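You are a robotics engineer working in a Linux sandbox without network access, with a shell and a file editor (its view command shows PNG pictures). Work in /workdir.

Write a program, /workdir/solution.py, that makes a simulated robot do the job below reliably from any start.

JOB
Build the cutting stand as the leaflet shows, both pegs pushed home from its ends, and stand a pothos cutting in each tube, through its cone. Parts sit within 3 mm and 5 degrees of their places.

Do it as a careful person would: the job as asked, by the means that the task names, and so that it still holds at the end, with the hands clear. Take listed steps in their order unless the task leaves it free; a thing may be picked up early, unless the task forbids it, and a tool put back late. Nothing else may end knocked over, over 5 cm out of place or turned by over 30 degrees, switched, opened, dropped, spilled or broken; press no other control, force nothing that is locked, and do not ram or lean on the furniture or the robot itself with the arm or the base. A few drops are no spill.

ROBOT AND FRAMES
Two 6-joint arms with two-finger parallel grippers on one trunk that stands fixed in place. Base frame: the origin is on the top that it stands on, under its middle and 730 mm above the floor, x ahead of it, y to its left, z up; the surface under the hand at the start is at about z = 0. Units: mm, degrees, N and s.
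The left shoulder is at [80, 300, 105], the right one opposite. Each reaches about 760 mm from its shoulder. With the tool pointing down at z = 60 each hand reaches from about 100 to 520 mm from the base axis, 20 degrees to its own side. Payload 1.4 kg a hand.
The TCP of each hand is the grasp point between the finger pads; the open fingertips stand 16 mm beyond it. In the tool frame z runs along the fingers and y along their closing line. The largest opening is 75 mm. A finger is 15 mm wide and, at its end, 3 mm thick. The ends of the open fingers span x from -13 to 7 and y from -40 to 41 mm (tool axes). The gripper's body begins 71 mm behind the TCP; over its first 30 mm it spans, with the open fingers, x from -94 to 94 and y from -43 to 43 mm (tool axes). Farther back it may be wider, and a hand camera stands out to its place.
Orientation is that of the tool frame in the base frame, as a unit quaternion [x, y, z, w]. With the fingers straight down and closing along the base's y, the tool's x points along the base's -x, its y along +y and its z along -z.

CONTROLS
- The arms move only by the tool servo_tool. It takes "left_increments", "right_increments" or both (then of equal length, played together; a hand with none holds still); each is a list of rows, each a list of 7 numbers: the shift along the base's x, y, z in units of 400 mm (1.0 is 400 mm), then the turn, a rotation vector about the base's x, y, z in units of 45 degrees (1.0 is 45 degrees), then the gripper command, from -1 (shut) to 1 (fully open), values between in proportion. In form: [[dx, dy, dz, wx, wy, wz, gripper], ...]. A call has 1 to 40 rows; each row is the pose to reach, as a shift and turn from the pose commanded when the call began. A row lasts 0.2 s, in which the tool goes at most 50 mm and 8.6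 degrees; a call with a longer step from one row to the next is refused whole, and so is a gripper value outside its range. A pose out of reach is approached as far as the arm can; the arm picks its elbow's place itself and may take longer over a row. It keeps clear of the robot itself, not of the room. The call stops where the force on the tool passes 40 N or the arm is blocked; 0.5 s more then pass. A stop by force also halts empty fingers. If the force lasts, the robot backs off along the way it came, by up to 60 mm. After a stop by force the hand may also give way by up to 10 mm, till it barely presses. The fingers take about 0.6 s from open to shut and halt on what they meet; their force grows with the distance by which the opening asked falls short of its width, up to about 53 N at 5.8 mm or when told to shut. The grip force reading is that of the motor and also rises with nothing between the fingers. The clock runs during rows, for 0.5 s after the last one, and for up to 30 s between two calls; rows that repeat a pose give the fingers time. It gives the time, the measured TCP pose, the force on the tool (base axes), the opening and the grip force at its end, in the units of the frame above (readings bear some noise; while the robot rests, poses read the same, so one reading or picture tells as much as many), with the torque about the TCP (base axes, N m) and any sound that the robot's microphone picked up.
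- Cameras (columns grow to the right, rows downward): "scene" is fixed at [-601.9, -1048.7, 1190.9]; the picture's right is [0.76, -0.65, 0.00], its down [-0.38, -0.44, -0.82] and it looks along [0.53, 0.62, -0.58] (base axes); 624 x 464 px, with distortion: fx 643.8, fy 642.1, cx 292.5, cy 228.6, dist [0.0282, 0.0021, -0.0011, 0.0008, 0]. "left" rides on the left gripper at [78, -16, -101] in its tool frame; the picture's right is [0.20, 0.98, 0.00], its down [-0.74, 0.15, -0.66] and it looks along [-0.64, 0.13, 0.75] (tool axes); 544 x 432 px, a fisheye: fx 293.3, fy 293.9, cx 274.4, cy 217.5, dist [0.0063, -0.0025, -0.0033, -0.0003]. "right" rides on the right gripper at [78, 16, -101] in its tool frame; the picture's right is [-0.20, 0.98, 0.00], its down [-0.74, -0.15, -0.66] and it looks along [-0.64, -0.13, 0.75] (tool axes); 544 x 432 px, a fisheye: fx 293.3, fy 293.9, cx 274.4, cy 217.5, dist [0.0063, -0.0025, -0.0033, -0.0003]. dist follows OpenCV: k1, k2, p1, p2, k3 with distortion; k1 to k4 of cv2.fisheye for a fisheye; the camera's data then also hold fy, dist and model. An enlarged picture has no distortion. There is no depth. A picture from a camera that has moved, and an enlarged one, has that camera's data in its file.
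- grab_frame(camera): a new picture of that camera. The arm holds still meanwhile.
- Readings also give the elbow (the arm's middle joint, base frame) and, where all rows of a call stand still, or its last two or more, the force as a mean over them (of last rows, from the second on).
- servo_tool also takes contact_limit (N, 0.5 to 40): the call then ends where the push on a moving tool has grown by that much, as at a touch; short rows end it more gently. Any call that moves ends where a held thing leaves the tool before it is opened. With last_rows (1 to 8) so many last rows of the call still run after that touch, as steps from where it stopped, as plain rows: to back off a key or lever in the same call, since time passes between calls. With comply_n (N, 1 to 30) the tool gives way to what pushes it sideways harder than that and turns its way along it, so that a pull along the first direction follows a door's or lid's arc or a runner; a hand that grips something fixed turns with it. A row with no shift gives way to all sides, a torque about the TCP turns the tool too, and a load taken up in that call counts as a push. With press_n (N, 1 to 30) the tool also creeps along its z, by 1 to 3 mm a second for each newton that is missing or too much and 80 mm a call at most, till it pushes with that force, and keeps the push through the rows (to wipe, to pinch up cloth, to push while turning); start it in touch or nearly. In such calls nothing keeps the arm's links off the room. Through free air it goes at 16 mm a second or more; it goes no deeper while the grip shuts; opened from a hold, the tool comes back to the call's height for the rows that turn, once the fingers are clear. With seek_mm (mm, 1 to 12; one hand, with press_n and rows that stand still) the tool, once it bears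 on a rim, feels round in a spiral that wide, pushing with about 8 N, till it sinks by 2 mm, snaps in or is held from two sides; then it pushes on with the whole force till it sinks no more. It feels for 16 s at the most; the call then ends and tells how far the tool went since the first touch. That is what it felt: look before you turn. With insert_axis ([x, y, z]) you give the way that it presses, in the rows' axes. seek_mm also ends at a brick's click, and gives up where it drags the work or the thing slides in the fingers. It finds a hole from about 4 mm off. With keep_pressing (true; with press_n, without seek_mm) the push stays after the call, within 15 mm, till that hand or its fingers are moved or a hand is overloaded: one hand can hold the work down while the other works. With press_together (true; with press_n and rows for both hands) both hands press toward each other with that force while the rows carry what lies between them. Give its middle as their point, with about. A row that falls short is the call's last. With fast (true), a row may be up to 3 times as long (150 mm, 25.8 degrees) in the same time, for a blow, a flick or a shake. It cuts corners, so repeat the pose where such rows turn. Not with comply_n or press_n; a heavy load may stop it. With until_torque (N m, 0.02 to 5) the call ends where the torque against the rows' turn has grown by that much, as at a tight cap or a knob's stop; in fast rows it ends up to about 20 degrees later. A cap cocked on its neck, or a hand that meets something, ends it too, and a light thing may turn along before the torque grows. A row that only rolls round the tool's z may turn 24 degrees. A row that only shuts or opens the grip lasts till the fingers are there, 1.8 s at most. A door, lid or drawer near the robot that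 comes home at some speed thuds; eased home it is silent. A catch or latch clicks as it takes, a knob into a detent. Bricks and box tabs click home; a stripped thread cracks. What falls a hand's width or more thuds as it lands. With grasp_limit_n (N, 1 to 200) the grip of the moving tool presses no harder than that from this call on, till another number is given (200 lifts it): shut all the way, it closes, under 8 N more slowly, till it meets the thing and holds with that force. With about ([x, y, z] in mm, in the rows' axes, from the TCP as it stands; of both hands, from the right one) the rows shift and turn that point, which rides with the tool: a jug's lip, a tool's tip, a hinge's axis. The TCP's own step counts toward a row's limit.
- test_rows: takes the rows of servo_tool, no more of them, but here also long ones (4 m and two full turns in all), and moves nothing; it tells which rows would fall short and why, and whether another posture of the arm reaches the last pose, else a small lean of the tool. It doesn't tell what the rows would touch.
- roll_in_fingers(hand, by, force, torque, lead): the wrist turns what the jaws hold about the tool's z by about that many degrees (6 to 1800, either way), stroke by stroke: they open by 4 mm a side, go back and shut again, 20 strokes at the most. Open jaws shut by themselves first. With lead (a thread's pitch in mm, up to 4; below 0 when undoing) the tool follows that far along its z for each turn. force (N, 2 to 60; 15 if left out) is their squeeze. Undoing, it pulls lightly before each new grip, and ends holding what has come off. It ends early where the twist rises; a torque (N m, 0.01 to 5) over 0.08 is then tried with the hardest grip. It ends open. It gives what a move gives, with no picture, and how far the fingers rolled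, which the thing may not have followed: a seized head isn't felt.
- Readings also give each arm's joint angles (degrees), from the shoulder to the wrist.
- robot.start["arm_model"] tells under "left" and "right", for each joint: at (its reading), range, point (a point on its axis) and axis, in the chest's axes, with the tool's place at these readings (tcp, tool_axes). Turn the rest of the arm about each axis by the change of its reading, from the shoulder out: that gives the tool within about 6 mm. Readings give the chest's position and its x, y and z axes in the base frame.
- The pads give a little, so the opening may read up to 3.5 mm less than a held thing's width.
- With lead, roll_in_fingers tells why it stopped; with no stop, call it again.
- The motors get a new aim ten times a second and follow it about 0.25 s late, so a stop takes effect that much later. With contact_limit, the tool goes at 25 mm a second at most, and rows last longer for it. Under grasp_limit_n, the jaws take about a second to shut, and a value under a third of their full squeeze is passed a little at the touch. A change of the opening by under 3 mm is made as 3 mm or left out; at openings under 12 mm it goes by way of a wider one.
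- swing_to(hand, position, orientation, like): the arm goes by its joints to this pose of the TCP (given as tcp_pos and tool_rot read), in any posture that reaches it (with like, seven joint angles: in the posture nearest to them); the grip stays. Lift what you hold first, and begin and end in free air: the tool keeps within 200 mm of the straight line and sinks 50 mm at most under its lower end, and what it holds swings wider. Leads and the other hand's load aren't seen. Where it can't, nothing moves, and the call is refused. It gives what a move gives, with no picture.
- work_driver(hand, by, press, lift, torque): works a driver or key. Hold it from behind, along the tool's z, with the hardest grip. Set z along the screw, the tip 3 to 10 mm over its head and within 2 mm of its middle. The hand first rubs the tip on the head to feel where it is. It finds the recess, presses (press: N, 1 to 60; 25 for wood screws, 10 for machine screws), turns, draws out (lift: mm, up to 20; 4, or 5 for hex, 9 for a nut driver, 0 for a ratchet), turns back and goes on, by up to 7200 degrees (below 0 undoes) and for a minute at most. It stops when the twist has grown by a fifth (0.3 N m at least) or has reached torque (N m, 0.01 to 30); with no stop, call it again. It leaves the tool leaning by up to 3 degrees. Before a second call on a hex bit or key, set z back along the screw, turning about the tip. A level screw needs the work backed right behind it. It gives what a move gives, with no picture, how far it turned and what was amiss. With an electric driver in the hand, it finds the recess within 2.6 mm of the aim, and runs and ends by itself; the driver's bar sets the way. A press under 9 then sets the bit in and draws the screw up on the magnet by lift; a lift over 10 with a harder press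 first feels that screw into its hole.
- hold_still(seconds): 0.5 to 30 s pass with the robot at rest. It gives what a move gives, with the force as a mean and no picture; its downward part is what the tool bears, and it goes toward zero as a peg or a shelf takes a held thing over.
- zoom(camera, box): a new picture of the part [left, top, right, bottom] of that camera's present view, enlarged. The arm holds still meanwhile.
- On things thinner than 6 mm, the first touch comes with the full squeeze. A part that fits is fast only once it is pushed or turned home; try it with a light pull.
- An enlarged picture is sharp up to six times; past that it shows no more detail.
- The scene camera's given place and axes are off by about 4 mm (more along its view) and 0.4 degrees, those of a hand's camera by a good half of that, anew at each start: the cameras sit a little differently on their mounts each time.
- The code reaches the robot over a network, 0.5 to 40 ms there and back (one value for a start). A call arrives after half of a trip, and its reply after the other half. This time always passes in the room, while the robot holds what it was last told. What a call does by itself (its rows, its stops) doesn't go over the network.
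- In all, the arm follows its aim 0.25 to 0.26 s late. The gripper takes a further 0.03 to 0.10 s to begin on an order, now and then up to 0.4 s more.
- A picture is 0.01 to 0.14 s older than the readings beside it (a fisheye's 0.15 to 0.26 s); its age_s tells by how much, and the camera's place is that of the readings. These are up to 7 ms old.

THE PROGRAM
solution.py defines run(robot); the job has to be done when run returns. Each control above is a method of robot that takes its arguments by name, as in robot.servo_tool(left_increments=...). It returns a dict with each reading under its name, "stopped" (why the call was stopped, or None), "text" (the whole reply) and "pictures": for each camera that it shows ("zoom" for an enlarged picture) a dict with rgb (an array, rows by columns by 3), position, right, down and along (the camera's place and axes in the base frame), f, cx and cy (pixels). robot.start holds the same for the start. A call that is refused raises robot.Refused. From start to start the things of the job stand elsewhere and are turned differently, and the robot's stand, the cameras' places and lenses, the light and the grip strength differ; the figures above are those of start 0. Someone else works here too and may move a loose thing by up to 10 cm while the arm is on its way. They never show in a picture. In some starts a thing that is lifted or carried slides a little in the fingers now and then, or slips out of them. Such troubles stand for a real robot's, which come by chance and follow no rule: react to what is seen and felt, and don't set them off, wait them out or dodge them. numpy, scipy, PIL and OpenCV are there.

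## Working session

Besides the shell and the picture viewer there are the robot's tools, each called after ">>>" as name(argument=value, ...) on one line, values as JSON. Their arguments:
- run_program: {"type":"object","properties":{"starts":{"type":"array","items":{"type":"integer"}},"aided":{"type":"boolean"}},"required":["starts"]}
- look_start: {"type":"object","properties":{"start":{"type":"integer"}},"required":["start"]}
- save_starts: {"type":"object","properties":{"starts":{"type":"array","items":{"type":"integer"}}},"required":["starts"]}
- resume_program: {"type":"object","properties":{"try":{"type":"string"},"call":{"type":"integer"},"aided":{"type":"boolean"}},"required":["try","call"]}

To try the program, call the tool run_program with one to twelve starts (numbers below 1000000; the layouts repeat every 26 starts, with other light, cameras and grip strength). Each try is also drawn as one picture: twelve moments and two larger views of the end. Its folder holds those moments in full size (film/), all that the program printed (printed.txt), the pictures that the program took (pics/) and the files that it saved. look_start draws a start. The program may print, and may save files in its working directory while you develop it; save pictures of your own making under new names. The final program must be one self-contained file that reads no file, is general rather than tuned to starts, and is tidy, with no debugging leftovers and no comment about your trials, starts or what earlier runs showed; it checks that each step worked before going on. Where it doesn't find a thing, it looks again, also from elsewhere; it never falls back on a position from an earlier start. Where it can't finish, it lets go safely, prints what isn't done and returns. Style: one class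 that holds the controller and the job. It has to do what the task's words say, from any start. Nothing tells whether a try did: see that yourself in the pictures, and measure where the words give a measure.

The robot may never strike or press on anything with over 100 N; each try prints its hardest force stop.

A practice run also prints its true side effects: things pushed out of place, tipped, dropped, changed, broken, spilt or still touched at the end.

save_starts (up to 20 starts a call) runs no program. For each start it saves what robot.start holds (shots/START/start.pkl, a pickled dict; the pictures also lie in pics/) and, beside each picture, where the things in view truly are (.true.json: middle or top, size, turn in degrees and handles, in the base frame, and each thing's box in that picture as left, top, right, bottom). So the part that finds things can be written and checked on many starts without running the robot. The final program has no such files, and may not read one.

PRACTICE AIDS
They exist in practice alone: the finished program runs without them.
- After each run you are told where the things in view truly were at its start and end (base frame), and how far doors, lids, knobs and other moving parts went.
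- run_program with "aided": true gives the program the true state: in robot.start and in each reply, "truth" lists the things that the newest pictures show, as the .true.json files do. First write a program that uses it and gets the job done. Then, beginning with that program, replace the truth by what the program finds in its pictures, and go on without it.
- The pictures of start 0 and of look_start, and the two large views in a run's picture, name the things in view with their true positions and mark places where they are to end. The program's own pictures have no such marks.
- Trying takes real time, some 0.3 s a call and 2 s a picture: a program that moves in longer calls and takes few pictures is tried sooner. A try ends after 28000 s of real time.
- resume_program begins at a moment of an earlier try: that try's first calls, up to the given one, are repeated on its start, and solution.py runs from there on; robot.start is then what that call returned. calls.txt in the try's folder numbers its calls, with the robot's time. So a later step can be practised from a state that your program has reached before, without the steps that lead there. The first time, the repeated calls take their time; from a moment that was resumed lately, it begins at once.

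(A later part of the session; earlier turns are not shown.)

```bash
cd /workdir && mkdir -p tmp && cat > tmp/summ.py <<'E'
import json,pickle,numpy as np,cv2
from collections import Counter
for s in range(26):
    t=json.load(open(f'shots/{s}/pics/000_scene.true.json'))['things']
    d=pickle.load(open(f'shots/{s}/start.pkl','rb'))
    print('==',s,d['left_tcp_pos'],d['right_tcp_pos'],'cam',d['pictures']['scene']['position'],d['pictures']['scene']['f'],d['pictures']['scene']['rgb'].shape, d['pictures']['left']['rgb'].shape,d['pictures']['left']['f'],d['pictures']['left']['model'])
    by={}
    for x in t: by.setdefault(x['name'],[]).append(x)
    for k,v in by.items():
        print('  ',k,v[0]['size'],[(int(x['centre'][0]),int(x['centre'][1]),int(x['centre'][2]),int(x['yaw']))+((x['tilt'],) if x['tilt'] else ()) for x in v])
ims=[cv2.imread(f'shots/{s}/pics/000_scene.png') for s in range(26)]
for k in range(0,26,6):
    a=[cv2.resize(i,(624,464)) for i in ims[k:k+6]]
    while len(a)<6:a.append(a[0]*0)
    cv2.imwrite(f'tmp/m{k}.png',np.vstack([np.hstack(a[:3]),np.hstack(a[3:])]))
E
python3 tmp/summ.py
```

```text
== 0 [397.2, 295.3, 112.5] [395.9, -295.6, 119.3] cam [ -601.9 -1048.7  1190.9] 643.8 (464, 624, 3) (432, 544, 3) 293.3 fisheye
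   walnut base board [400.0, 96.0, 24.0] [(387, 103, 12, -91)]
   walnut rail [400.0, 54.0, 15.0] [(271, 47, 8, -86)]
   walnut upright [14.0, 54.0, 113.0] [(466, -173, 64, -93), (463, -233, 64, -93)]
   locking peg [46.0, 16.0, 17.0] [(325, 622, 9, -31), (163, -138, 9, -9)]
   brass name plate [70.0, 5.0, 32.0] [(458, -308, 28, -93)]
   glass tube [30.0, 30.0, 105.0] [(525, 515, 53, -152), (378, 390, 53, 134), (185, 305, 53, -123)]
   ceramic cone [44.0, 44.0, 30.0] [(418, -428, 15, 131), (146, 23, 15, 122), (294, -330, 15, -31)]
   pothos cutting [46.0, 60.0, 229.0] [(373, 608, 15, 110, 85), (525, 642, 15, -130, 85), (176, 461, 15, 21, 85)]
== 1 [205.0, 518.8, 111.1] [397.6, -294.7, 119.3] cam [-249.8  869.6 1125.4] 621.0 (464, 624, 3) (432, 544, 3) 293.3 fisheye
   walnut base board [400.0, 96.0, 24.0] [(443, 133, 12, -88)]
   walnut rail [400.0, 54.0, 15.0] [(307, 146, 8, -96)]
   walnut upright [14.0, 54.0, 113.0] [(627, -122, 64, -101), (616, -181, 64, -101)]
   locking peg [46.0, 16.0, 17.0] [(223, 290, 9, -94), (318, -121, 9, 163)]
   brass name plate [70.0, 5.0, 32.0] [(602, -255, 28, -101)]
   glass tube [30.0, 30.0, 105.0] [(522, 672, 53, 54), (176, 306, 53, 12), (318, 662, 53, 180)]
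   ceramic cone [44.0, 44.0, 30.0] [(351, -270, 15, -12), (468, -126, 15, -50), (408, -349, 15, 67)]
   pothos cutting [46.0, 60.0, 229.0] [(351, 471, 15, -46, 85), (692, 506, 15, 123, 85), (445, 484, 15, -75, 85)]
== 2 [397.8, 295.2, 112.5] [222.5, -507.1, 118.3] cam [  52.4 -475.4  984.1] 415.8 (464, 624, 3) (432, 544, 3) 293.3 fisheye
   walnut base board [400.0, 96.0, 24.0] [(382, -69, 12, -90)]
   walnut rail [400.0, 54.0, 15.0] [(265, -60, 8, -88)]
   walnut upright [14.0, 54.0, 113.0] [(511, -326, 64, -90), (511, -386, 64, -90)]
   locking peg [46.0, 16.0, 17.0] [(422, 408, 9, -97), (224, -429, 9, -36)]
   brass name plate [70.0, 5.0, 32.0] [(512, -461, 28, -90)]
   glass tube [30.0, 30.0, 105.0] [(459, 534, 53, 52), (490, -25, 53, -75), (208, 177, 53, -63)]
   ceramic cone [44.0, 44.0, 30.0] [(495, -248, 15, -63), (434, -450, 15, -68), (433, -348, 15, -131)]
   pothos cutting [46.0, 60.0, 229.0] [(600, 338, 27, 24, 96), (624, 342, 20, -49, 90), (240, 328, 15, 142, 85)]
== 3 [397.5, 295.5, 124.2] [175.1, -537.4, 123.6] cam [  24.9  264.  1013.4] 406.0 (464, 624, 3) (432, 544, 3) 293.3 fisheye
   walnut base board [400.0, 96.0, 24.0] [(425, -265, 12, -89)]
   walnut rail [400.0, 54.0, 15.0] [(209, -411, 8, -100)]
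   walnut upright [14.0, 54.0, 113.0] [(489, -562, 64, -88), (491, -622, 64, -88)]
   locking peg [46.0, 16.0, 17.0] [(259, 26, 9, -10), (416, -638, 9, 59)]
   brass name plate [70.0, 5.0, 32.0] [(494, -697, 28, -88)]
   glass tube [30.0, 30.0, 105.0] [(124, -47, 53, 30), (420, 243, 53, 63), (187, -125, 53, 84)]
   ceramic cone [44.0, 44.0, 30.0] [(352, -555, 15, -50), (676, -554, 15, 21), (329, -758, 15, -130)]
   pothos cutting [46.0, 60.0, 229.0] [(192, 123, 20, 88, 90), (417, 91, 15, 131, 85), (284, -65, 20, 162, 90)]
== 4 [398.2, 295.3, 108.4] [214.4, -513.1, 119.8] cam [ -346.4 -1000.6  1463.9] 643.8 (464, 624, 3) (432, 544, 3) 293.3 fisheye
   walnut base board [400.0, 96.0, 24.0] [(413, -100, 12, -90)]
   walnut rail [400.0, 54.0, 15.0] [(276, -134, 8, -90)]
   walnut upright [14.0, 54.0, 113.0] [(546, -413, 64, -96), (540, -472, 64, -96)]
   locking peg [46.0, 16.0, 17.0] [(184, 200, 9, -121), (288, -529, 9, 47)]
   brass name plate [70.0, 5.0, 32.0] [(532, -547, 28, -96)]
   ceramic cone [44.0, 44.0, 30.0] [(357, -377, 15, 45), (439, -555, 15, 67), (199, -384, 15, 179)]
   pothos cutting [46.0, 60.0, 229.0] [(354, 290, 15, -5, 85), (403, 133, 2, 57, 80), (211, 275, 15, 142, 85)]
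   glass tube [30.0, 30.0, 105.0] [(360, 377, 53, -76), (191, 116, 53, 179), (662, 140, 53, 156)]
== 5 [397.3, 295.2, 128.5] [238.6, -498.5, 120.8] cam [ -20.4   41.8 1173.7] 475.0 (464, 624, 3) (432, 544, 3) 293.3 fisheye
   walnut base board [400.0, 96.0, 24.0] [(394, -36, 12, -94)]
   walnut rail [400.0, 54.0, 15.0] [(270, -42, 8, -87)]
   walnut upright [14.0, 54.0, 113.0] [(478, -323, 64, -71), (498, -380, 64, -71)]
   locking peg [46.0, 16.0, 17.0] [(225, 236, 9, 130), (330, -302, 9, 175)]
   brass name plate [70.0, 5.0, 32.0] [(522, -451, 28, -71)]
   glass tube [30.0, 30.0, 105.0] [(693, 324, 53, -177), (151, 242, 53, -134), (585, 277, 53, -103)]
   ceramic cone [44.0, 44.0, 30.0] [(217, -438, 15, -119), (246, -343, 15, 24), (380, -501, 15, 178)]
   pothos cutting [46.0, 60.0, 229.0] [(576, 475, 15, 155, 85), (430, 446, 15, -168, 85), (394, 181, 14, 10, 87)]
== 6 [396.6, 295.4, 112.9] [397.4, -295.0, 119.5] cam [-127.1   38.6 1501.2] 643.8 (464, 624, 3) (432, 544, 3) 293.3 fisheye
   walnut base board [400.0, 96.0, 24.0] [(413, 250, 12, -90)]
   walnut rail [400.0, 54.0, 15.0] [(308, 319, 8, 85)]
   walnut upright [14.0, 54.0, 113.0] [(506, -11, 64, -83), (513, -70, 64, -83)]
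   locking peg [46.0, 16.0, 17.0] [(495, 259, 9, -61), (406, -270, 9, 65)]
   brass name plate [70.0, 5.0, 32.0] [(523, -145, 28, -83)]
   glass tube [30.0, 30.0, 105.0] [(500, 773, 53, -94), (702, 634, 53, 170), (617, 573, 53, -15)]
   ceramic cone [44.0, 44.0, 30.0] [(165, 84, 15, 140), (305, -227, 15, -180), (686, -31, 15, 115)]
   pothos cutting [46.0, 60.0, 229.0] [(155, 688, 15, -65, 85), (145, 566, 15, -33, 85), (316, 663, 15, -56, 85)]
== 7 [397.1, 295.3, 112.9] [396.8, -294.6, 119.1] cam [  82.1  331.1 1144.1] 449.4 (464, 624, 3) (432, 544, 3) 293.3 fisheye
   walnut base board [400.0, 96.0, 24.0] [(413, 50, 12, -90)]
   walnut rail [400.0, 54.0, 15.0] [(293, 110, 8, -91)]
   walnut upright [14.0, 54.0, 113.0] [(526, -246, 64, -87), (529, -306, 64, -87)]
   locking peg [46.0, 16.0, 17.0] [(168, 183, 9, -5), (242, -165, 9, 87)]
   brass name plate [70.0, 5.0, 32.0] [(532, -381, 28, -87)]
   glass tube [30.0, 30.0, 105.0] [(325, 469, 53, 165), (585, 301, 53, -21), (208, 531, 53, 17)]
   ceramic cone [44.0, 44.0, 30.0] [(311, -198, 15, -165), (180, -245, 15, -66), (708, -297, 15, -175)]
   pothos cutting [46.0, 60.0, 229.0] [(297, 398, 2, 89, 80), (411, 350, 14, -15, 87), (529, 590, 15, 69, 85)]
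== 8 [396.6, 295.0, 107.4] [394.1, -295.4, 121.2] cam [-120.8  425.  1495.8] 572.6 (464, 624, 3) (432, 544, 3) 293.3 fisheye
   walnut base board [400.0, 96.0, 24.0] [(363, 0, 12, -90)]
   walnut rail [400.0, 54.0, 15.0] [(161, 19, 8, -104)]
   walnut upright [14.0, 54.0, 113.0] [(459, -259, 64, -93), (456, -319, 64, -93)]
   locking peg [46.0, 16.0, 17.0] [(275, 10, 9, -118), (235, -274, 9, 57)]
   brass name plate [70.0, 5.0, 32.0] [(453, -394, 28, -93)]
   glass tube [30.0, 30.0, 105.0] [(317, 465, 53, 9), (278, 112, 53, 36), (381, 382, 53, 147)]
   ceramic cone [44.0, 44.0, 30.0] [(567, -370, 15, 83), (366, -408, 15, -26), (205, -372, 15, 177)]
   pothos cutting [46.0, 60.0, 229.0] [(207, 555, 15, -56, 85), (231, 352, 2, 46, 80), (343, 242, 14, 20, 87)]
== 9 [396.9, 295.7, 113.5] [397.4, -295.4, 119.2] cam [-150.9  -89.6 1471.1] 637.8 (464, 624, 3) (432, 544, 3) 293.3 fisheye
   walnut base board [400.0, 96.0, 24.0] [(408, -60, 12, -97)]
   walnut rail [400.0, 54.0, 15.0] [(288, -50, 8, -90)]
   walnut upright [14.0, 54.0, 113.0] [(515, -362, 64, -87), (518, -422, 64, -87)]
   locking peg [46.0, 16.0, 17.0] [(499, 471, 9, 76), (452, -335, 9, -79)]
   brass name plate [70.0, 5.0, 32.0] [(521, -497, 28, -87)]
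   glass tube [30.0, 30.0, 105.0] [(412, 221, 53, -107), (346, 220, 53, -169), (428, 341, 53, 176)]
   ceramic cone [44.0, 44.0, 30.0] [(181, -79, 15, -18), (414, -537, 15, -18), (155, -224, 15, 55)]
   pothos cutting [46.0, 60.0, 229.0] [(637, 229, 4, 169, 79), (625, 362, 15, 99, 85), (324, 290, 15, 139, 85)]
== 10 [396.5, 295.1, 112.2] [216.4, -513.6, 117.8] cam [  82.1 -794.7  830.5] 431.4 (464, 624, 3) (432, 544, 3) 293.3 fisheye
   walnut base board [400.0, 96.0, 24.0] [(454, -156, 12, -94)]
   walnut rail [400.0, 54.0, 15.0] [(310, -126, 8, -101)]
   walnut upright [14.0, 54.0, 113.0] [(551, -428, 64, -58), (583, -479, 64, -58)]
   locking peg [46.0, 16.0, 17.0] [(518, 385, 9, -126), (467, -563, 9, 44)]
   brass name plate [70.0, 5.0, 32.0] [(624, -542, 28, -58)]
   glass tube [30.0, 30.0, 105.0] [(432, 86, 53, 79), (417, 298, 53, -115), (277, 397, 53, 67)]
   ceramic cone [44.0, 44.0, 30.0] [(382, -493, 15, 58), (136, -171, 15, -66), (220, -492, 15, 91)]
   pothos cutting [46.0, 60.0, 229.0] [(650, 245, 15, -37, 85), (634, 317, 15, 151, 85), (221, 176, 15, 60, 85)]
== 11 [288.1, 444.3, 121.5] [398.3, -295.0, 122.4] cam [-102.4 -591.1  927.2] 467.7 (464, 624, 3) (432, 544, 3) 293.3 fisheye
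   walnut base board [400.0, 96.0, 24.0] [(389, -33, 12, -90)]
   walnut rail [400.0, 54.0, 15.0] [(255, -2, 8, -96)]
   walnut upright [14.0, 54.0, 113.0] [(502, -293, 64, -85), (507, -353, 64, -85)]
   locking peg [46.0, 16.0, 17.0] [(310, 448, 9, -24), (293, -336, 9, 77)]
   brass name plate [70.0, 5.0, 32.0] [(513, -428, 28, -85)]
   glass tube [30.0, 30.0, 105.0] [(200, 325, 53, -125), (361, 288, 53, -16), (223, 270, 53, 71)]
   ceramic cone [44.0, 44.0, 30.0] [(397, -528, 15, -141), (684, -463, 15, 171), (86, -124, 15, 139)]
   pothos cutting [46.0, 60.0, 229.0] [(599, 449, 15, 161, 85), (629, 295, 15, 145, 85), (531, 564, 15, -137, 85)]
== 12 [393.5, 295.2, 113.8] [207.1, -517.4, 118.7] cam [  61.  -193.6 1157.4] 465.6 (464, 624, 3) (432, 544, 3) 293.3 fisheye
   walnut base board [400.0, 96.0, 24.0] [(408, -184, 12, -90)]
   walnut rail [400.0, 54.0, 15.0] [(199, -202, 8, 91)]
   walnut upright [14.0, 54.0, 113.0] [(504, -452, 64, -81), (514, -511, 64, -81)]
   locking peg [46.0, 16.0, 17.0] [(325, 51, 9, -147), (259, -486, 9, 113)]
   brass name plate [70.0, 5.0, 32.0] [(526, -585, 28, -81)]
   glass tube [30.0, 30.0, 105.0] [(405, 378, 53, -4), (118, -31, 53, 99), (344, 209, 53, 52)]
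   ceramic cone [44.0, 44.0, 30.0] [(282, -316, 15, 110), (393, -475, 15, 145), (305, -403, 15, 92)]
   pothos cutting [46.0, 60.0, 229.0] [(325, 297, 15, 156, 85), (575, 390, 15, -123, 85), (607, 168, 15, 73, 85)]
== 13 [396.1, 294.6, 112.9] [395.8, -294.9, 119.9] cam [ -11.7 -623.4  956.2] 391.1 (464, 624, 3) (432, 544, 3) 293.3 fisheye
   walnut base board [400.0, 96.0, 24.0] [(363, 0, 12, -90)]
   walnut rail [400.0, 54.0, 15.0] [(239, -28, 8, -94)]
   walnut upright [14.0, 54.0, 113.0] [(445, -291, 64, -88), (447, -351, 64, -88)]
   locking peg [46.0, 16.0, 17.0] [(148, 281, 9, -168), (156, -344, 9, -113)]
   brass name plate [70.0, 5.0, 32.0] [(449, -426, 28, -88)]
   glass tube [30.0, 30.0, 105.0] [(337, 353, 53, -162), (584, 491, 53, -38), (230, 365, 53, -9)]
   ceramic cone [44.0, 44.0, 30.0] [(633, -233, 15, -116), (289, -482, 15, -84), (307, -361, 15, 22)]
   pothos cutting [46.0, 60.0, 229.0] [(412, 569, 20, -82, 90), (108, 489, 50, -85, 124), (482, 336, 7, -3, 83)]
== 14 [396.1, 295.2, 129.4] [397.9, -294.9, 124.7] cam [ -49.6    3.4 1233.5] 570.0 (464, 624, 3) (432, 544, 3) 293.3 fisheye
   walnut base board [400.0, 96.0, 24.0] [(439, 46, 12, -87)]
   walnut rail [400.0, 54.0, 15.0] [(293, 44, 8, -90)]
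   walnut upright [14.0, 54.0, 113.0] [(466, -231, 64, -91), (465, -291, 64, -91)]
   locking peg [46.0, 16.0, 17.0] [(162, 68, 9, -6), (309, -193, 9, -173)]
   brass name plate [70.0, 5.0, 32.0] [(464, -366, 28, -91)]
   glass tube [30.0, 30.0, 105.0] [(343, 286, 53, 157), (287, 344, 53, -60), (676, 487, 53, 25)]
   ceramic cone [44.0, 44.0, 30.0] [(129, 8, 15, -118), (314, -255, 15, -7), (623, -362, 15, 152)]
   pothos cutting [46.0, 60.0, 229.0] [(199, 437, 15, -154, 85), (385, 556, 15, 124, 85), (560, 306, 14, -59, 87)]
== 15 [392.4, 295.4, 113.3] [397.3, -295.8, 119.6] cam [-524.9 -979.7  516. ] 643.8 (464, 624, 3) (432, 544, 3) 293.3 fisheye
   walnut base board [400.0, 96.0, 24.0] [(403, -56, 12, -90)]
   walnut rail [400.0, 54.0, 15.0] [(309, -43, 8, -89)]
   walnut upright [14.0, 54.0, 113.0] [(596, -325, 64, -104), (582, -384, 64, -104)]
   locking peg [46.0, 16.0, 17.0] [(203, 208, 9, -41), (278, -315, 9, -41)]
   brass name plate [70.0, 5.0, 32.0] [(565, -457, 28, -104)]
   glass tube [30.0, 30.0, 105.0] [(433, 476, 53, -37), (260, 478, 53, -51), (342, 196, 53, -44)]
   ceramic cone [44.0, 44.0, 30.0] [(392, -312, 15, 159), (301, -384, 15, -154), (429, -539, 15, -11)]
   pothos cutting [46.0, 60.0, 229.0] [(594, 438, 15, -51, 85), (602, 263, 16, 115, 85), (421, 303, 7, -11, 83)]
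== 16 [395.9, 295.0, 113.1] [195.2, -627.0, 116.8] cam [ -89.1 -798.2  930.5] 455.4 (464, 624, 3) (432, 544, 3) 293.3 fisheye
   walnut base board [400.0, 96.0, 24.0] [(421, -263, 12, -92)]
   walnut rail [400.0, 54.0, 15.0] [(197, -318, 8, 99)]
   walnut upright [14.0, 54.0, 113.0] [(507, -572, 64, -89), (508, -632, 64, -89)]
   locking peg [46.0, 16.0, 17.0] [(193, -56, 9, -146), (695, -569, 9, -129)]
   brass name plate [70.0, 5.0, 32.0] [(510, -707, 28, -89)]
   glass tube [30.0, 30.0, 105.0] [(191, 118, 53, -118), (268, 10, 53, 1), (302, 200, 53, -111)]
   ceramic cone [44.0, 44.0, 30.0] [(167, -585, 15, -134), (247, -701, 15, 112), (321, -501, 15, -20)]
   pothos cutting [46.0, 60.0, 229.0] [(305, 156, 2, 136, 80), (407, 292, 15, 48, 85), (593, 133, 50, -79, 124)]
== 17 [398.0, 295.4, 113.6] [266.8, -469.9, 117.7] cam [-231.8   58.1 1486.6] 643.8 (464, 624, 3) (432, 544, 3) 293.3 fisheye
   walnut base board [400.0, 96.0, 24.0] [(443, -68, 12, -84)]
   walnut rail [400.0, 54.0, 15.0] [(302, 23, 8, -98)]
   walnut upright [14.0, 54.0, 113.0] [(572, -332, 64, -67), (595, -387, 64, -67)]
   locking peg [46.0, 16.0, 17.0] [(183, 159, 9, -23), (355, -456, 9, 107)]
   brass name plate [70.0, 5.0, 32.0] [(625, -455, 28, -67)]
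   glass tube [30.0, 30.0, 105.0] [(607, 213, 53, 75), (595, 302, 53, 139), (429, 199, 53, -69)]
   ceramic cone [44.0, 44.0, 30.0] [(295, -261, 15, -127), (454, -550, 15, 44), (370, -345, 15, 63)]
   pothos cutting [46.0, 60.0, 229.0] [(449, 345, 15, -62, 85), (394, 471, 15, -125, 85), (582, 465, 15, 113, 85)]
== 18 [396.8, 294.9, 111.5] [188.4, -628.6, 118.2] cam [ -31.6 -381.9 1179.7] 438.0 (464, 624, 3) (432, 544, 3) 293.3 fisheye
   walnut base board [400.0, 96.0, 24.0] [(398, -251, 12, -90)]
   walnut rail [400.0, 54.0, 15.0] [(293, -242, 8, -89)]
   walnut upright [14.0, 54.0, 113.0] [(541, -557, 64, -88), (542, -617, 64, -88)]
   locking peg [46.0, 16.0, 17.0] [(292, 176, 9, -70), (335, -565, 9, 125)]
   brass name plate [70.0, 5.0, 32.0] [(545, -692, 28, -88)]
   glass tube [30.0, 30.0, 105.0] [(586, 12, 53, 43), (245, 29, 53, -95), (451, 340, 53, 121)]
   ceramic cone [44.0, 44.0, 30.0] [(105, -496, 15, 174), (172, -479, 15, 161), (429, -636, 15, -57)]
   pothos cutting [46.0, 60.0, 229.0] [(529, 181, 15, 131, 85), (343, 141, 15, 0, 85), (371, 21, 20, 42, 90)]
== 19 [397.6, 295.3, 113.1] [265.8, -470.9, 117.8] cam [-554.1  972.3 1467.1] 643.8 (464, 624, 3) (432, 544, 3) 293.3 fisheye
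   walnut base board [400.0, 96.0, 24.0] [(387, 13, 12, -92)]
   walnut rail [400.0, 54.0, 15.0] [(288, 0, 8, -90)]
   walnut upright [14.0, 54.0, 113.0] [(539, -266, 64, -90), (539, -326, 64, -90)]
   locking peg [46.0, 16.0, 17.0] [(169, 136, 9, 1), (247, -454, 9, 159)]
   brass name plate [70.0, 5.0, 32.0] [(539, -401, 28, -90)]
   glass tube [30.0, 30.0, 105.0] [(383, 463, 53, -4), (211, 292, 53, -99), (590, 405, 53, 32)]
   ceramic cone [44.0, 44.0, 30.0] [(431, -261, 15, 78), (468, -500, 15, 12), (176, -162, 15, -63)]
   pothos cutting [46.0, 60.0, 229.0] [(390, 320, 2, 37, 78), (389, 587, 15, -106, 85), (304, 367, 2, -88, 80)]
== 20 [396.7, 295.3, 133.1] [197.5, -523.2, 118.9] cam [-723.4 1300.3 1530.4] 643.8 (464, 624, 3) (432, 544, 3) 293.3 fisheye
   walnut base board [400.0, 96.0, 24.0] [(413, -150, 12, -90)]
   walnut rail [400.0, 54.0, 15.0] [(197, -154, 8, -81)]
   walnut upright [14.0, 54.0, 113.0] [(445, -446, 64, -84), (451, -506, 64, -84)]
   locking peg [46.0, 16.0, 17.0] [(307, 207, 9, 116), (329, -186, 9, -116)]
   brass name plate [70.0, 5.0, 32.0] [(458, -581, 28, -84)]
   glass tube [30.0, 30.0, 105.0] [(412, 261, 53, -1), (451, 344, 53, 107), (408, 164, 53, -175)]
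   ceramic cone [44.0, 44.0, 30.0] [(569, -578, 15, -111), (275, -457, 15, -139), (89, -470, 15, -5)]
   pothos cutting [46.0, 60.0, 229.0] [(334, 330, 20, -85, 90), (649, 275, 15, 92, 85), (305, 50, 20, 105, 90)]
== 21 [383.8, 221.6, 130.6] [392.2, -295.2, 125.1] cam [  -2.2 -163.6 1196.6] 507.9 (464, 624, 3) (432, 544, 3) 293.3 fisheye
   walnut base board [400.0, 96.0, 24.0] [(432, -71, 12, -91)]
   walnut rail [400.0, 54.0, 15.0] [(210, -23, 8, -82)]
   walnut upright [14.0, 54.0, 113.0] [(555, -340, 64, -75), (571, -398, 64, -75)]
   locking peg [46.0, 16.0, 17.0] [(321, 31, 9, 33), (229, -350, 9, 153)]
   brass name plate [70.0, 5.0, 32.0] [(590, -470, 28, -75)]
   glass tube [30.0, 30.0, 105.0] [(300, 234, 53, -41), (182, 242, 53, -44), (363, 247, 53, 171)]
   ceramic cone [44.0, 44.0, 30.0] [(316, -267, 15, 167), (355, -514, 15, -84), (414, -332, 15, -22)]
   pothos cutting [46.0, 60.0, 229.0] [(458, 526, 15, -120, 85), (316, 406, 19, -79, 88), (250, 444, 20, -166, 90)]
== 22 [397.3, 295.6, 117.4] [188.4, -628.6, 119.6] cam [-104.7 -263.6 1252. ] 512.4 (464, 624, 3) (432, 544, 3) 293.3 fisheye
   walnut base board [400.0, 96.0, 24.0] [(353, -215, 12, -92)]
   walnut rail [400.0, 54.0, 15.0] [(186, -194, 8, -94)]
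   walnut upright [14.0, 54.0, 113.0] [(492, -459, 64, -94), (488, -519, 64, -94)]
   locking peg [46.0, 16.0, 17.0] [(344, 340, 9, 131), (259, -209, 9, -76)]
   brass name plate [70.0, 5.0, 32.0] [(483, -594, 28, -94)]
   glass tube [30.0, 30.0, 105.0] [(582, 56, 53, -34), (240, 211, 53, -58), (213, 114, 53, 154)]
   ceramic cone [44.0, 44.0, 30.0] [(68, -463, 15, -153), (351, -690, 15, -44), (586, -535, 15, -124)]
   pothos cutting [46.0, 60.0, 229.0] [(459, 432, 20, 73, 90), (401, 151, 20, 0, 90), (548, 265, 15, 16, 85)]
== 23 [398.4, 296.0, 113.1] [398.9, -294.8, 119.1] cam [ -353.7 -1297.5  1063.8] 643.8 (464, 624, 3) (432, 544, 3) 293.3 fisheye
   walnut base board [400.0, 96.0, 24.0] [(362, -75, 12, -89)]
   walnut rail [400.0, 54.0, 15.0] [(259, -51, 8, -89)]
   walnut upright [14.0, 54.0, 113.0] [(469, -307, 64, -89), (470, -367, 64, -89)]
   locking peg [46.0, 16.0, 17.0] [(220, 298, 9, -26), (190, -438, 9, -114)]
   brass name plate [70.0, 5.0, 32.0] [(472, -442, 28, -89)]
   glass tube [30.0, 30.0, 105.0] [(131, 30, 53, 152), (216, 224, 53, 24), (446, 37, 53, -90)]
   ceramic cone [44.0, 44.0, 30.0] [(565, -331, 15, 68), (87, -57, 15, 34), (359, -419, 15, -64)]
   pothos cutting [46.0, 60.0, 229.0] [(409, 381, 15, -127, 85), (334, 544, 15, 33, 85), (296, 223, 21, -61, 90)]
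== 24 [396.8, 294.9, 112.6] [396.3, -295.6, 119.6] cam [-780.  -948.   913.3] 643.8 (464, 624, 3) (432, 544, 3) 293.3 fisheye
   walnut base board [400.0, 96.0, 24.0] [(390, 129, 12, -91)]
   walnut rail [400.0, 54.0, 15.0] [(275, 188, 8, -93)]
   walnut upright [14.0, 54.0, 113.0] [(491, -156, 64, -88), (493, -216, 64, -88)]
   locking peg [46.0, 16.0, 17.0] [(325, 473, 9, -13), (154, 15, 9, -17)]
   brass name plate [70.0, 5.0, 32.0] [(496, -290, 28, -88)]
   glass tube [30.0, 30.0, 105.0] [(351, 418, 53, 131), (570, 447, 53, -131), (535, 658, 53, 1)]
   ceramic cone [44.0, 44.0, 30.0] [(580, -98, 15, -126), (257, -143, 15, 159), (286, -353, 15, -97)]
   pothos cutting [46.0, 60.0, 229.0] [(152, 468, 15, -55, 85), (435, 432, 20, -2, 90), (303, 657, 15, 146, 85)]
== 25 [269.4, 465.8, 128.1] [258.6, -477.4, 107.2] cam [  75.    46.6 1217.7] 462.6 (464, 624, 3) (432, 544, 3) 293.3 fisheye
   walnut base board [400.0, 96.0, 24.0] [(438, -5, 12, -84)]
   walnut rail [400.0, 54.0, 15.0] [(302, 27, 8, -84)]
   walnut upright [14.0, 54.0, 113.0] [(498, -259, 64, -90), (498, -319, 64, -90)]
   locking peg [46.0, 16.0, 17.0] [(168, 75, 9, -11), (267, -256, 9, 112)]
   brass name plate [70.0, 5.0, 32.0] [(498, -394, 28, -90)]
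   glass tube [30.0, 30.0, 105.0] [(434, 395, 53, -6), (147, 264, 53, -56), (179, 328, 53, 152)]
   ceramic cone [44.0, 44.0, 30.0] [(402, -524, 15, -152), (612, -364, 15, 36), (322, -214, 15, -179)]
   pothos cutting [46.0, 60.0, 229.0] [(452, 547, 20, 33, 90), (342, 300, 15, 153, 85), (319, 460, 15, -115, 85)]
```

View /workdir/tmp/m0.png

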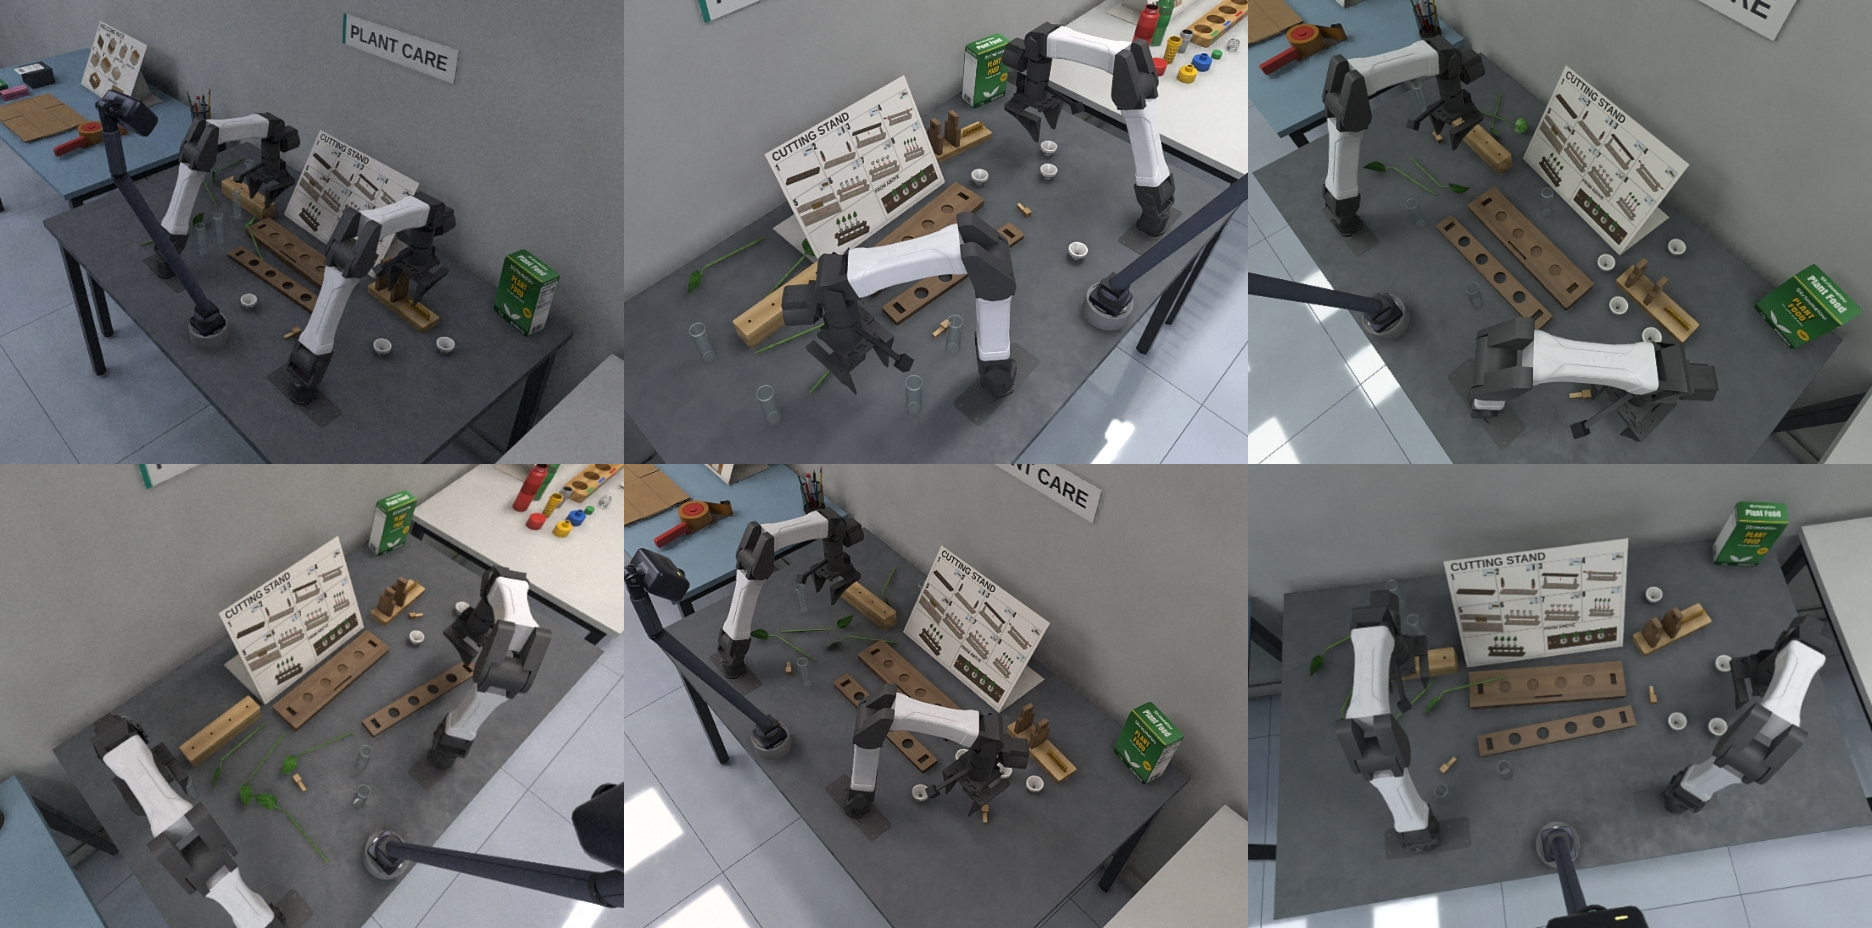

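```bash
cd /workdir && cat > solution.py <<'E'
import numpy as np
def run(robot):
    L,T,R,B=190,70,390,210
    robot.zoom(camera='scene',box=[L,T,R,B])
    for r in range(2):
        for c in range(2):
            robot.zoom(camera='scene',box=[L+c*96,T+r*66,L+c*96+104,T+r*66+77])
    robot.zoom(camera='scene',box=[210,185,400,325])
    robot.zoom(camera='scene',box=[370,110,474,187])
    r=robot.hold_still(seconds=0.5)
    print(r.keys()); print(r['text'])
    r=robot.servo_tool(left_increments=[[0,0,0.1,0,0,0,1],[0,0,0.2,0,0,0,1]])
    print(r.keys()); print(r['text'])
    print(dir(robot))
E
```

```text
(no output)
```

>>> run_program(starts=[5])

```text
start 5: the program ran to its end; ended at 2 s after 9 calls; force stops 0; side effects: none; picture: runs/004_start5/film.png
truly, at the start (base frame, mm): walnut base board middle [394.0, -36.0, 12.0], turned -94.0 degrees; walnut rail middle [270.0, -42.0, 8.0], turned -87.0 degrees; walnut upright middle [478.0, -323.0, 64.0], turned -71.0 degrees; locking peg middle [225.0, 236.0, 9.0], turned 130.0 degrees; walnut upright middle [498.0, -380.0, 64.0], turned -71.0 degrees; locking peg middle [330.0, -302.0, 9.0], turned 175.0 degrees; brass name plate middle [522.0, -451.0, 28.0], turned -71.0 degrees; glass tube middle [693.0, 324.0, 53.0], turned -177.0 degrees; ceramic cone middle [217.0, -438.0, 15.0], turned -119.0 degrees; pothos cutting middle [576.0, 475.0, 15.0], turned 155.0 degrees; glass tube middle [151.0, 242.0, 53.0], turned -134.0 degrees; ceramic cone middle [246.0, -343.0, 15.0], turned 24.0 degrees; pothos cutting middle [430.0, 446.0, 15.0], turned -168.0 degrees; glass tube middle [585.0, 277.0, 53.0], turned -103.0 degrees; ceramic cone middle [380.0, -501.0, 15.0], turned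 178.0 degrees; pothos cutting middle [394.0, 181.0, 14.0], turned 10.0 degrees
truly, at the end (base frame, mm): walnut base board middle [394.0, -36.0, 12.0], turned -94.0 degrees; walnut rail middle [270.0, -42.0, 8.0], turned -87.0 degrees; walnut upright middle [478.0, -323.0, 64.0], turned -71.0 degrees; locking peg middle [225.0, 236.0, 9.0], turned 130.0 degrees; walnut upright middle [498.0, -380.0, 64.0], turned -71.0 degrees; locking peg middle [330.0, -302.0, 9.0], turned 175.0 degrees; brass name plate middle [522.0, -451.0, 28.0], turned -71.0 degrees; glass tube middle [693.0, 324.0, 53.0], turned -177.0 degrees; ceramic cone middle [217.0, -438.0, 15.0], turned -119.0 degrees; pothos cutting middle [576.0, 475.0, 15.0], turned 155.0 degrees; glass tube middle [151.0, 242.0, 53.0], turned -134.0 degrees; ceramic cone middle [246.0, -343.0, 15.0], turned 24.0 degrees; pothos cutting middle [430.0, 446.0, 15.0], turned -168.0 degrees; glass tube middle [585.0, 277.0, 53.0], turned -103.0 degrees; ceramic cone middle [380.0, -501.0, 15.0], turned 178.0 degrees; pothos cutting middle [394.0, 181.0, 14.0], turned 10.0 degrees
left_mean force: [0.01, -0.29, 0.05]
left_torque: [0.03, -0.01, 0.0]
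left_grip_width: 75.0
left_finger_force: 0.1
left_joint angles: [0.5, 25.6, 0.0, 72.5, 82.9, 89.5, 0.7]
left_elbow: [193.9, 299.0, 343.0]
right_tcp_pos: [238.7, -498.4, 120.8]
right_tool_rot: [0.002, 1.0, -0.003, 0.0]
right_contact_force: [0.5, 0.1, 0.4]
right_mean force: [-0.17, 0.07, -0.04]
right_torque: [-0.01, 0.01, -0.03]
right_grip_width: 75.0
right_finger_force: 0.0
right_joint angles: [-41.6, 5.5, 0.0, 99.8, 74.5, 90.2, -41.4]
right_elbow: [94.0, -330.1, 368.2]
chest position: [0.0, 0.0, 105.0]
chest axes: [[1.0, 0.0, 0.0], [0.0, 1.0, 0.0], [0.0, 0.0, 1.0]]
dict_keys(['stopped', 'text', 'time_s', 'left_tcp_pos', 'left_tool_rot', 'left_contact_force', 'left_torque', 'left_grip_width', 'left_finger_force', 'left_joint angles', 'left_elbow', 'left hand out of reach, approached as far as the arm can', 'right_tcp_pos', 'right_tool_rot', 'right_contact_force', 'right_torque', 'right_grip_width', 'right_finger_force', 'right_joint angles', 'right_elbow', "left joints allow a turn about the tool's z of", 'chest position', 'chest axes', 'pictures'])
time_s: 1.9
left_tcp_pos: [395.8, 295.2, 150.4]
left_tool_rot: [-0.003, 1.0, -0.004, -0.005]
left_contact_force: [-1.2, 0.7, 0.0]
left_torque: [-0.02, 0.01, 0.0]
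left_grip_width: 75.0
left_finger_force: 0.1
left_joint angles: [0.5, 25.7, 0.0, 67.2, 87.7, 89.5, 0.7]
left_elbow: [194.9, 299.0, 343.2]
left hand out of reach, approached as far as the arm can: row 1 (row 1: joint 4 at its end (1 is at the shoulder); short by 21.0 mm and 0.0 degrees)
right_tcp_pos: [238.7, -498.4, 120.8]
right_tool_rot: [0.002, 1.0, -0.003, 0.0]
right_contact_force: [-0.5, 0.3, -1.0]
right_torque: [0.02, 0.02, -0.01]
right_grip_width: 75.0
right_finger_force: 0.1
right_joint angles: [-41.6, 5.5, 0.0, 99.8, 74.5, 90.2, -41.4]
right_elbow: [94.0, -330.1, 368.2]
left joints allow a turn about the tool's z of: [120.0, -120.0]
chest position: [0.0, 0.0, 105.0]
chest axes: [[1.0, 0.0, 0.0], [0.0, 1.0, 0.0], [0.0, 0.0, 1.0]]
['Refused', '__class__', '__delattr__', '__dict__', '__dir__', '__doc__', '__eq__', '__firstlineno__', '__format__', '__ge__', '__getattr__', '__getattribute__', '__getstate__', '__gt__', '__hash__', '__init__', '__init_subclass__', '__le__', '__lt__', '__module__', '__ne__', '__new__', '__reduce__', '__reduce_ex__', '__repr__', '__setattr__', '__sizeof__', '__static_attributes__', '__str__', '__subclasshook__', '__weakref__', '_answer', '_n', 'start']
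```

```bash
cd /workdir && ls -R runs/004_start5; cat runs/004_start5/calls.txt; cat runs/004_start5/pics/001*.json; python3 -c "
import cv2,glob
for f in sorted(glob.glob('runs/004_start5/pics/*.png')): print(f,cv2.imread(f).shape)"
```

```text
runs/004_start5:
calls.txt
film
film.png
pics
printed.txt
solution.py

runs/004_start5/film:
00_0s.png
01_0s.png
02_0s.png
03_0s.png
04_0s.png
05_0s.png
06_2s.png
07_2s.png
08_2s.png
09_2s.png
10_2s.png
11_2s.png

runs/004_start5/pics:
000_left.json
000_left.png
000_right.json
000_right.png
000_scene.json
000_scene.png
001_zoom.json
001_zoom.png
002_zoom.json
002_zoom.png
003_zoom.json
003_zoom.png
004_zoom.json
004_zoom.png
005_zoom.json
005_zoom.png
006_zoom.json
006_zoom.png
007_zoom.json
007_zoom.png
1 0.0 s zoom
2 0.1 s zoom
3 0.1 s zoom
4 0.1 s zoom
5 0.1 s zoom
6 0.2 s zoom
7 0.2 s zoom
8 1.2 s hold_still
9 1.9 s servo_tool
{"position": [-20.4, 41.8, 1173.7], "right": [-0.1473, -0.9891, 0.0], "down": [-0.9361, 0.1394, -0.3231], "along": [0.3195, -0.0476, -0.9464], "f": 1484.1, "cx": 319.8, "cy": 505.5, "age_s": 0.046}runs/004_start5/pics/000_left.png (432, 544, 3)
runs/004_start5/pics/000_right.png (432, 544, 3)
runs/004_start5/pics/000_scene.png (464, 624, 3)
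runs/004_start5/pics/001_zoom.png (458, 624, 3)
runs/004_start5/pics/002_zoom.png (458, 624, 3)
runs/004_start5/pics/003_zoom.png (458, 624, 3)
runs/004_start5/pics/004_zoom.png (458, 624, 3)
runs/004_start5/pics/005_zoom.png (458, 624, 3)
runs/004_start5/pics/006_zoom.png (458, 624, 3)
runs/004_start5/pics/007_zoom.png (458, 624, 3)
```

View /workdir/runs/004_start5/film.png

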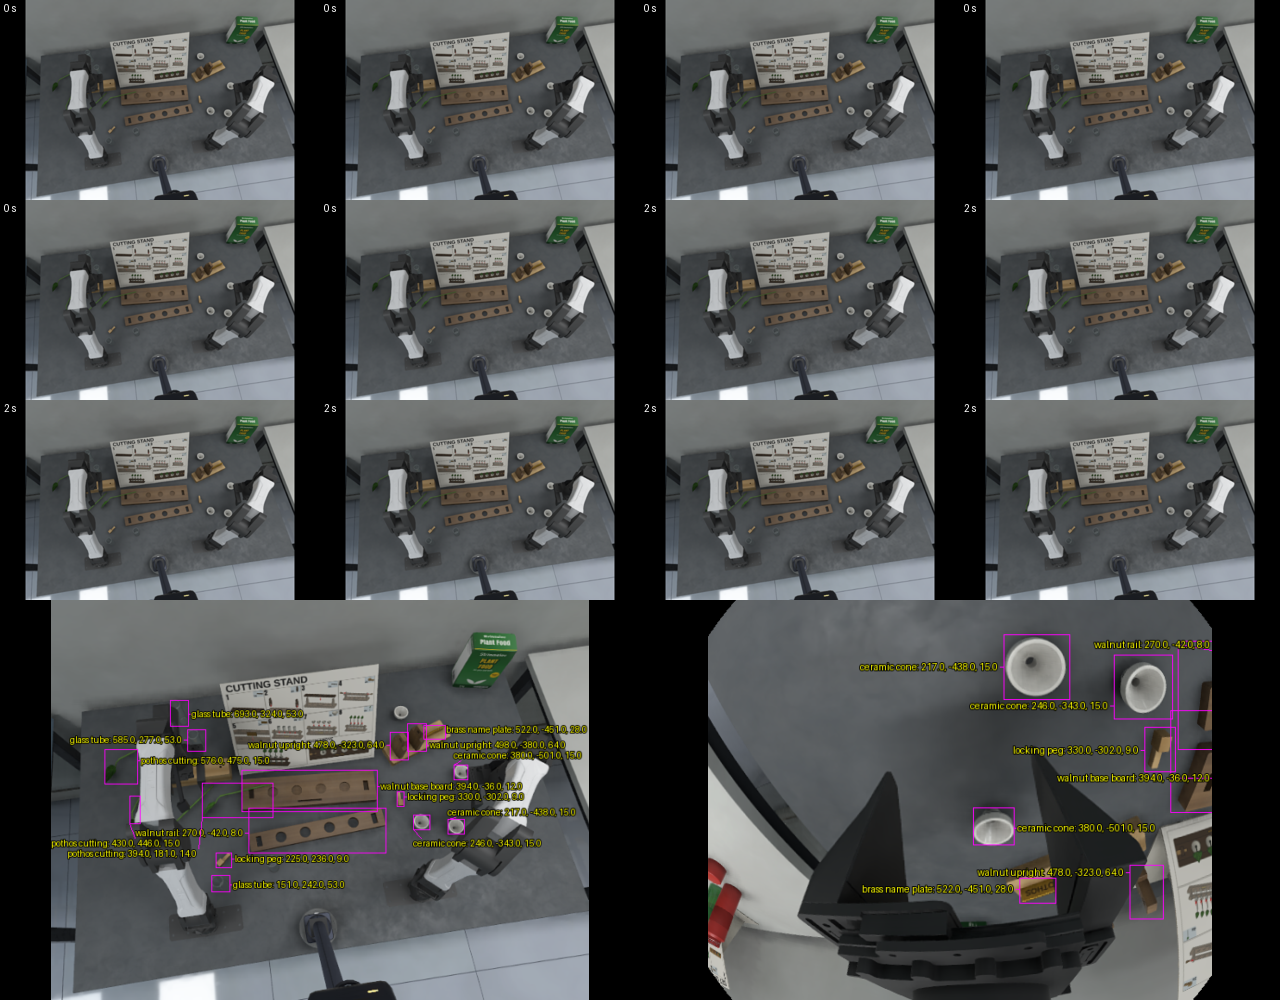

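```bash
cd /workdir && python3 -c "
import cv2,numpy as np
I=[cv2.imread(f'runs/004_start5/pics/00{i}_zoom.png') for i in range(1,8)]
cv2.imwrite('tmp/a.png',cv2.resize(np.vstack([np.hstack(I[1:3]),np.hstack(I[3:5])]),None,fx=1.5,fy=1.5,interpolation=cv2.INTER_CUBIC))
cv2.imwrite('tmp/b.png',cv2.resize(np.hstack(I[5:7]),None,fx=1.5,fy=1.5,interpolation=cv2.INTER_CUBIC))"
```

```text
(no output)
```

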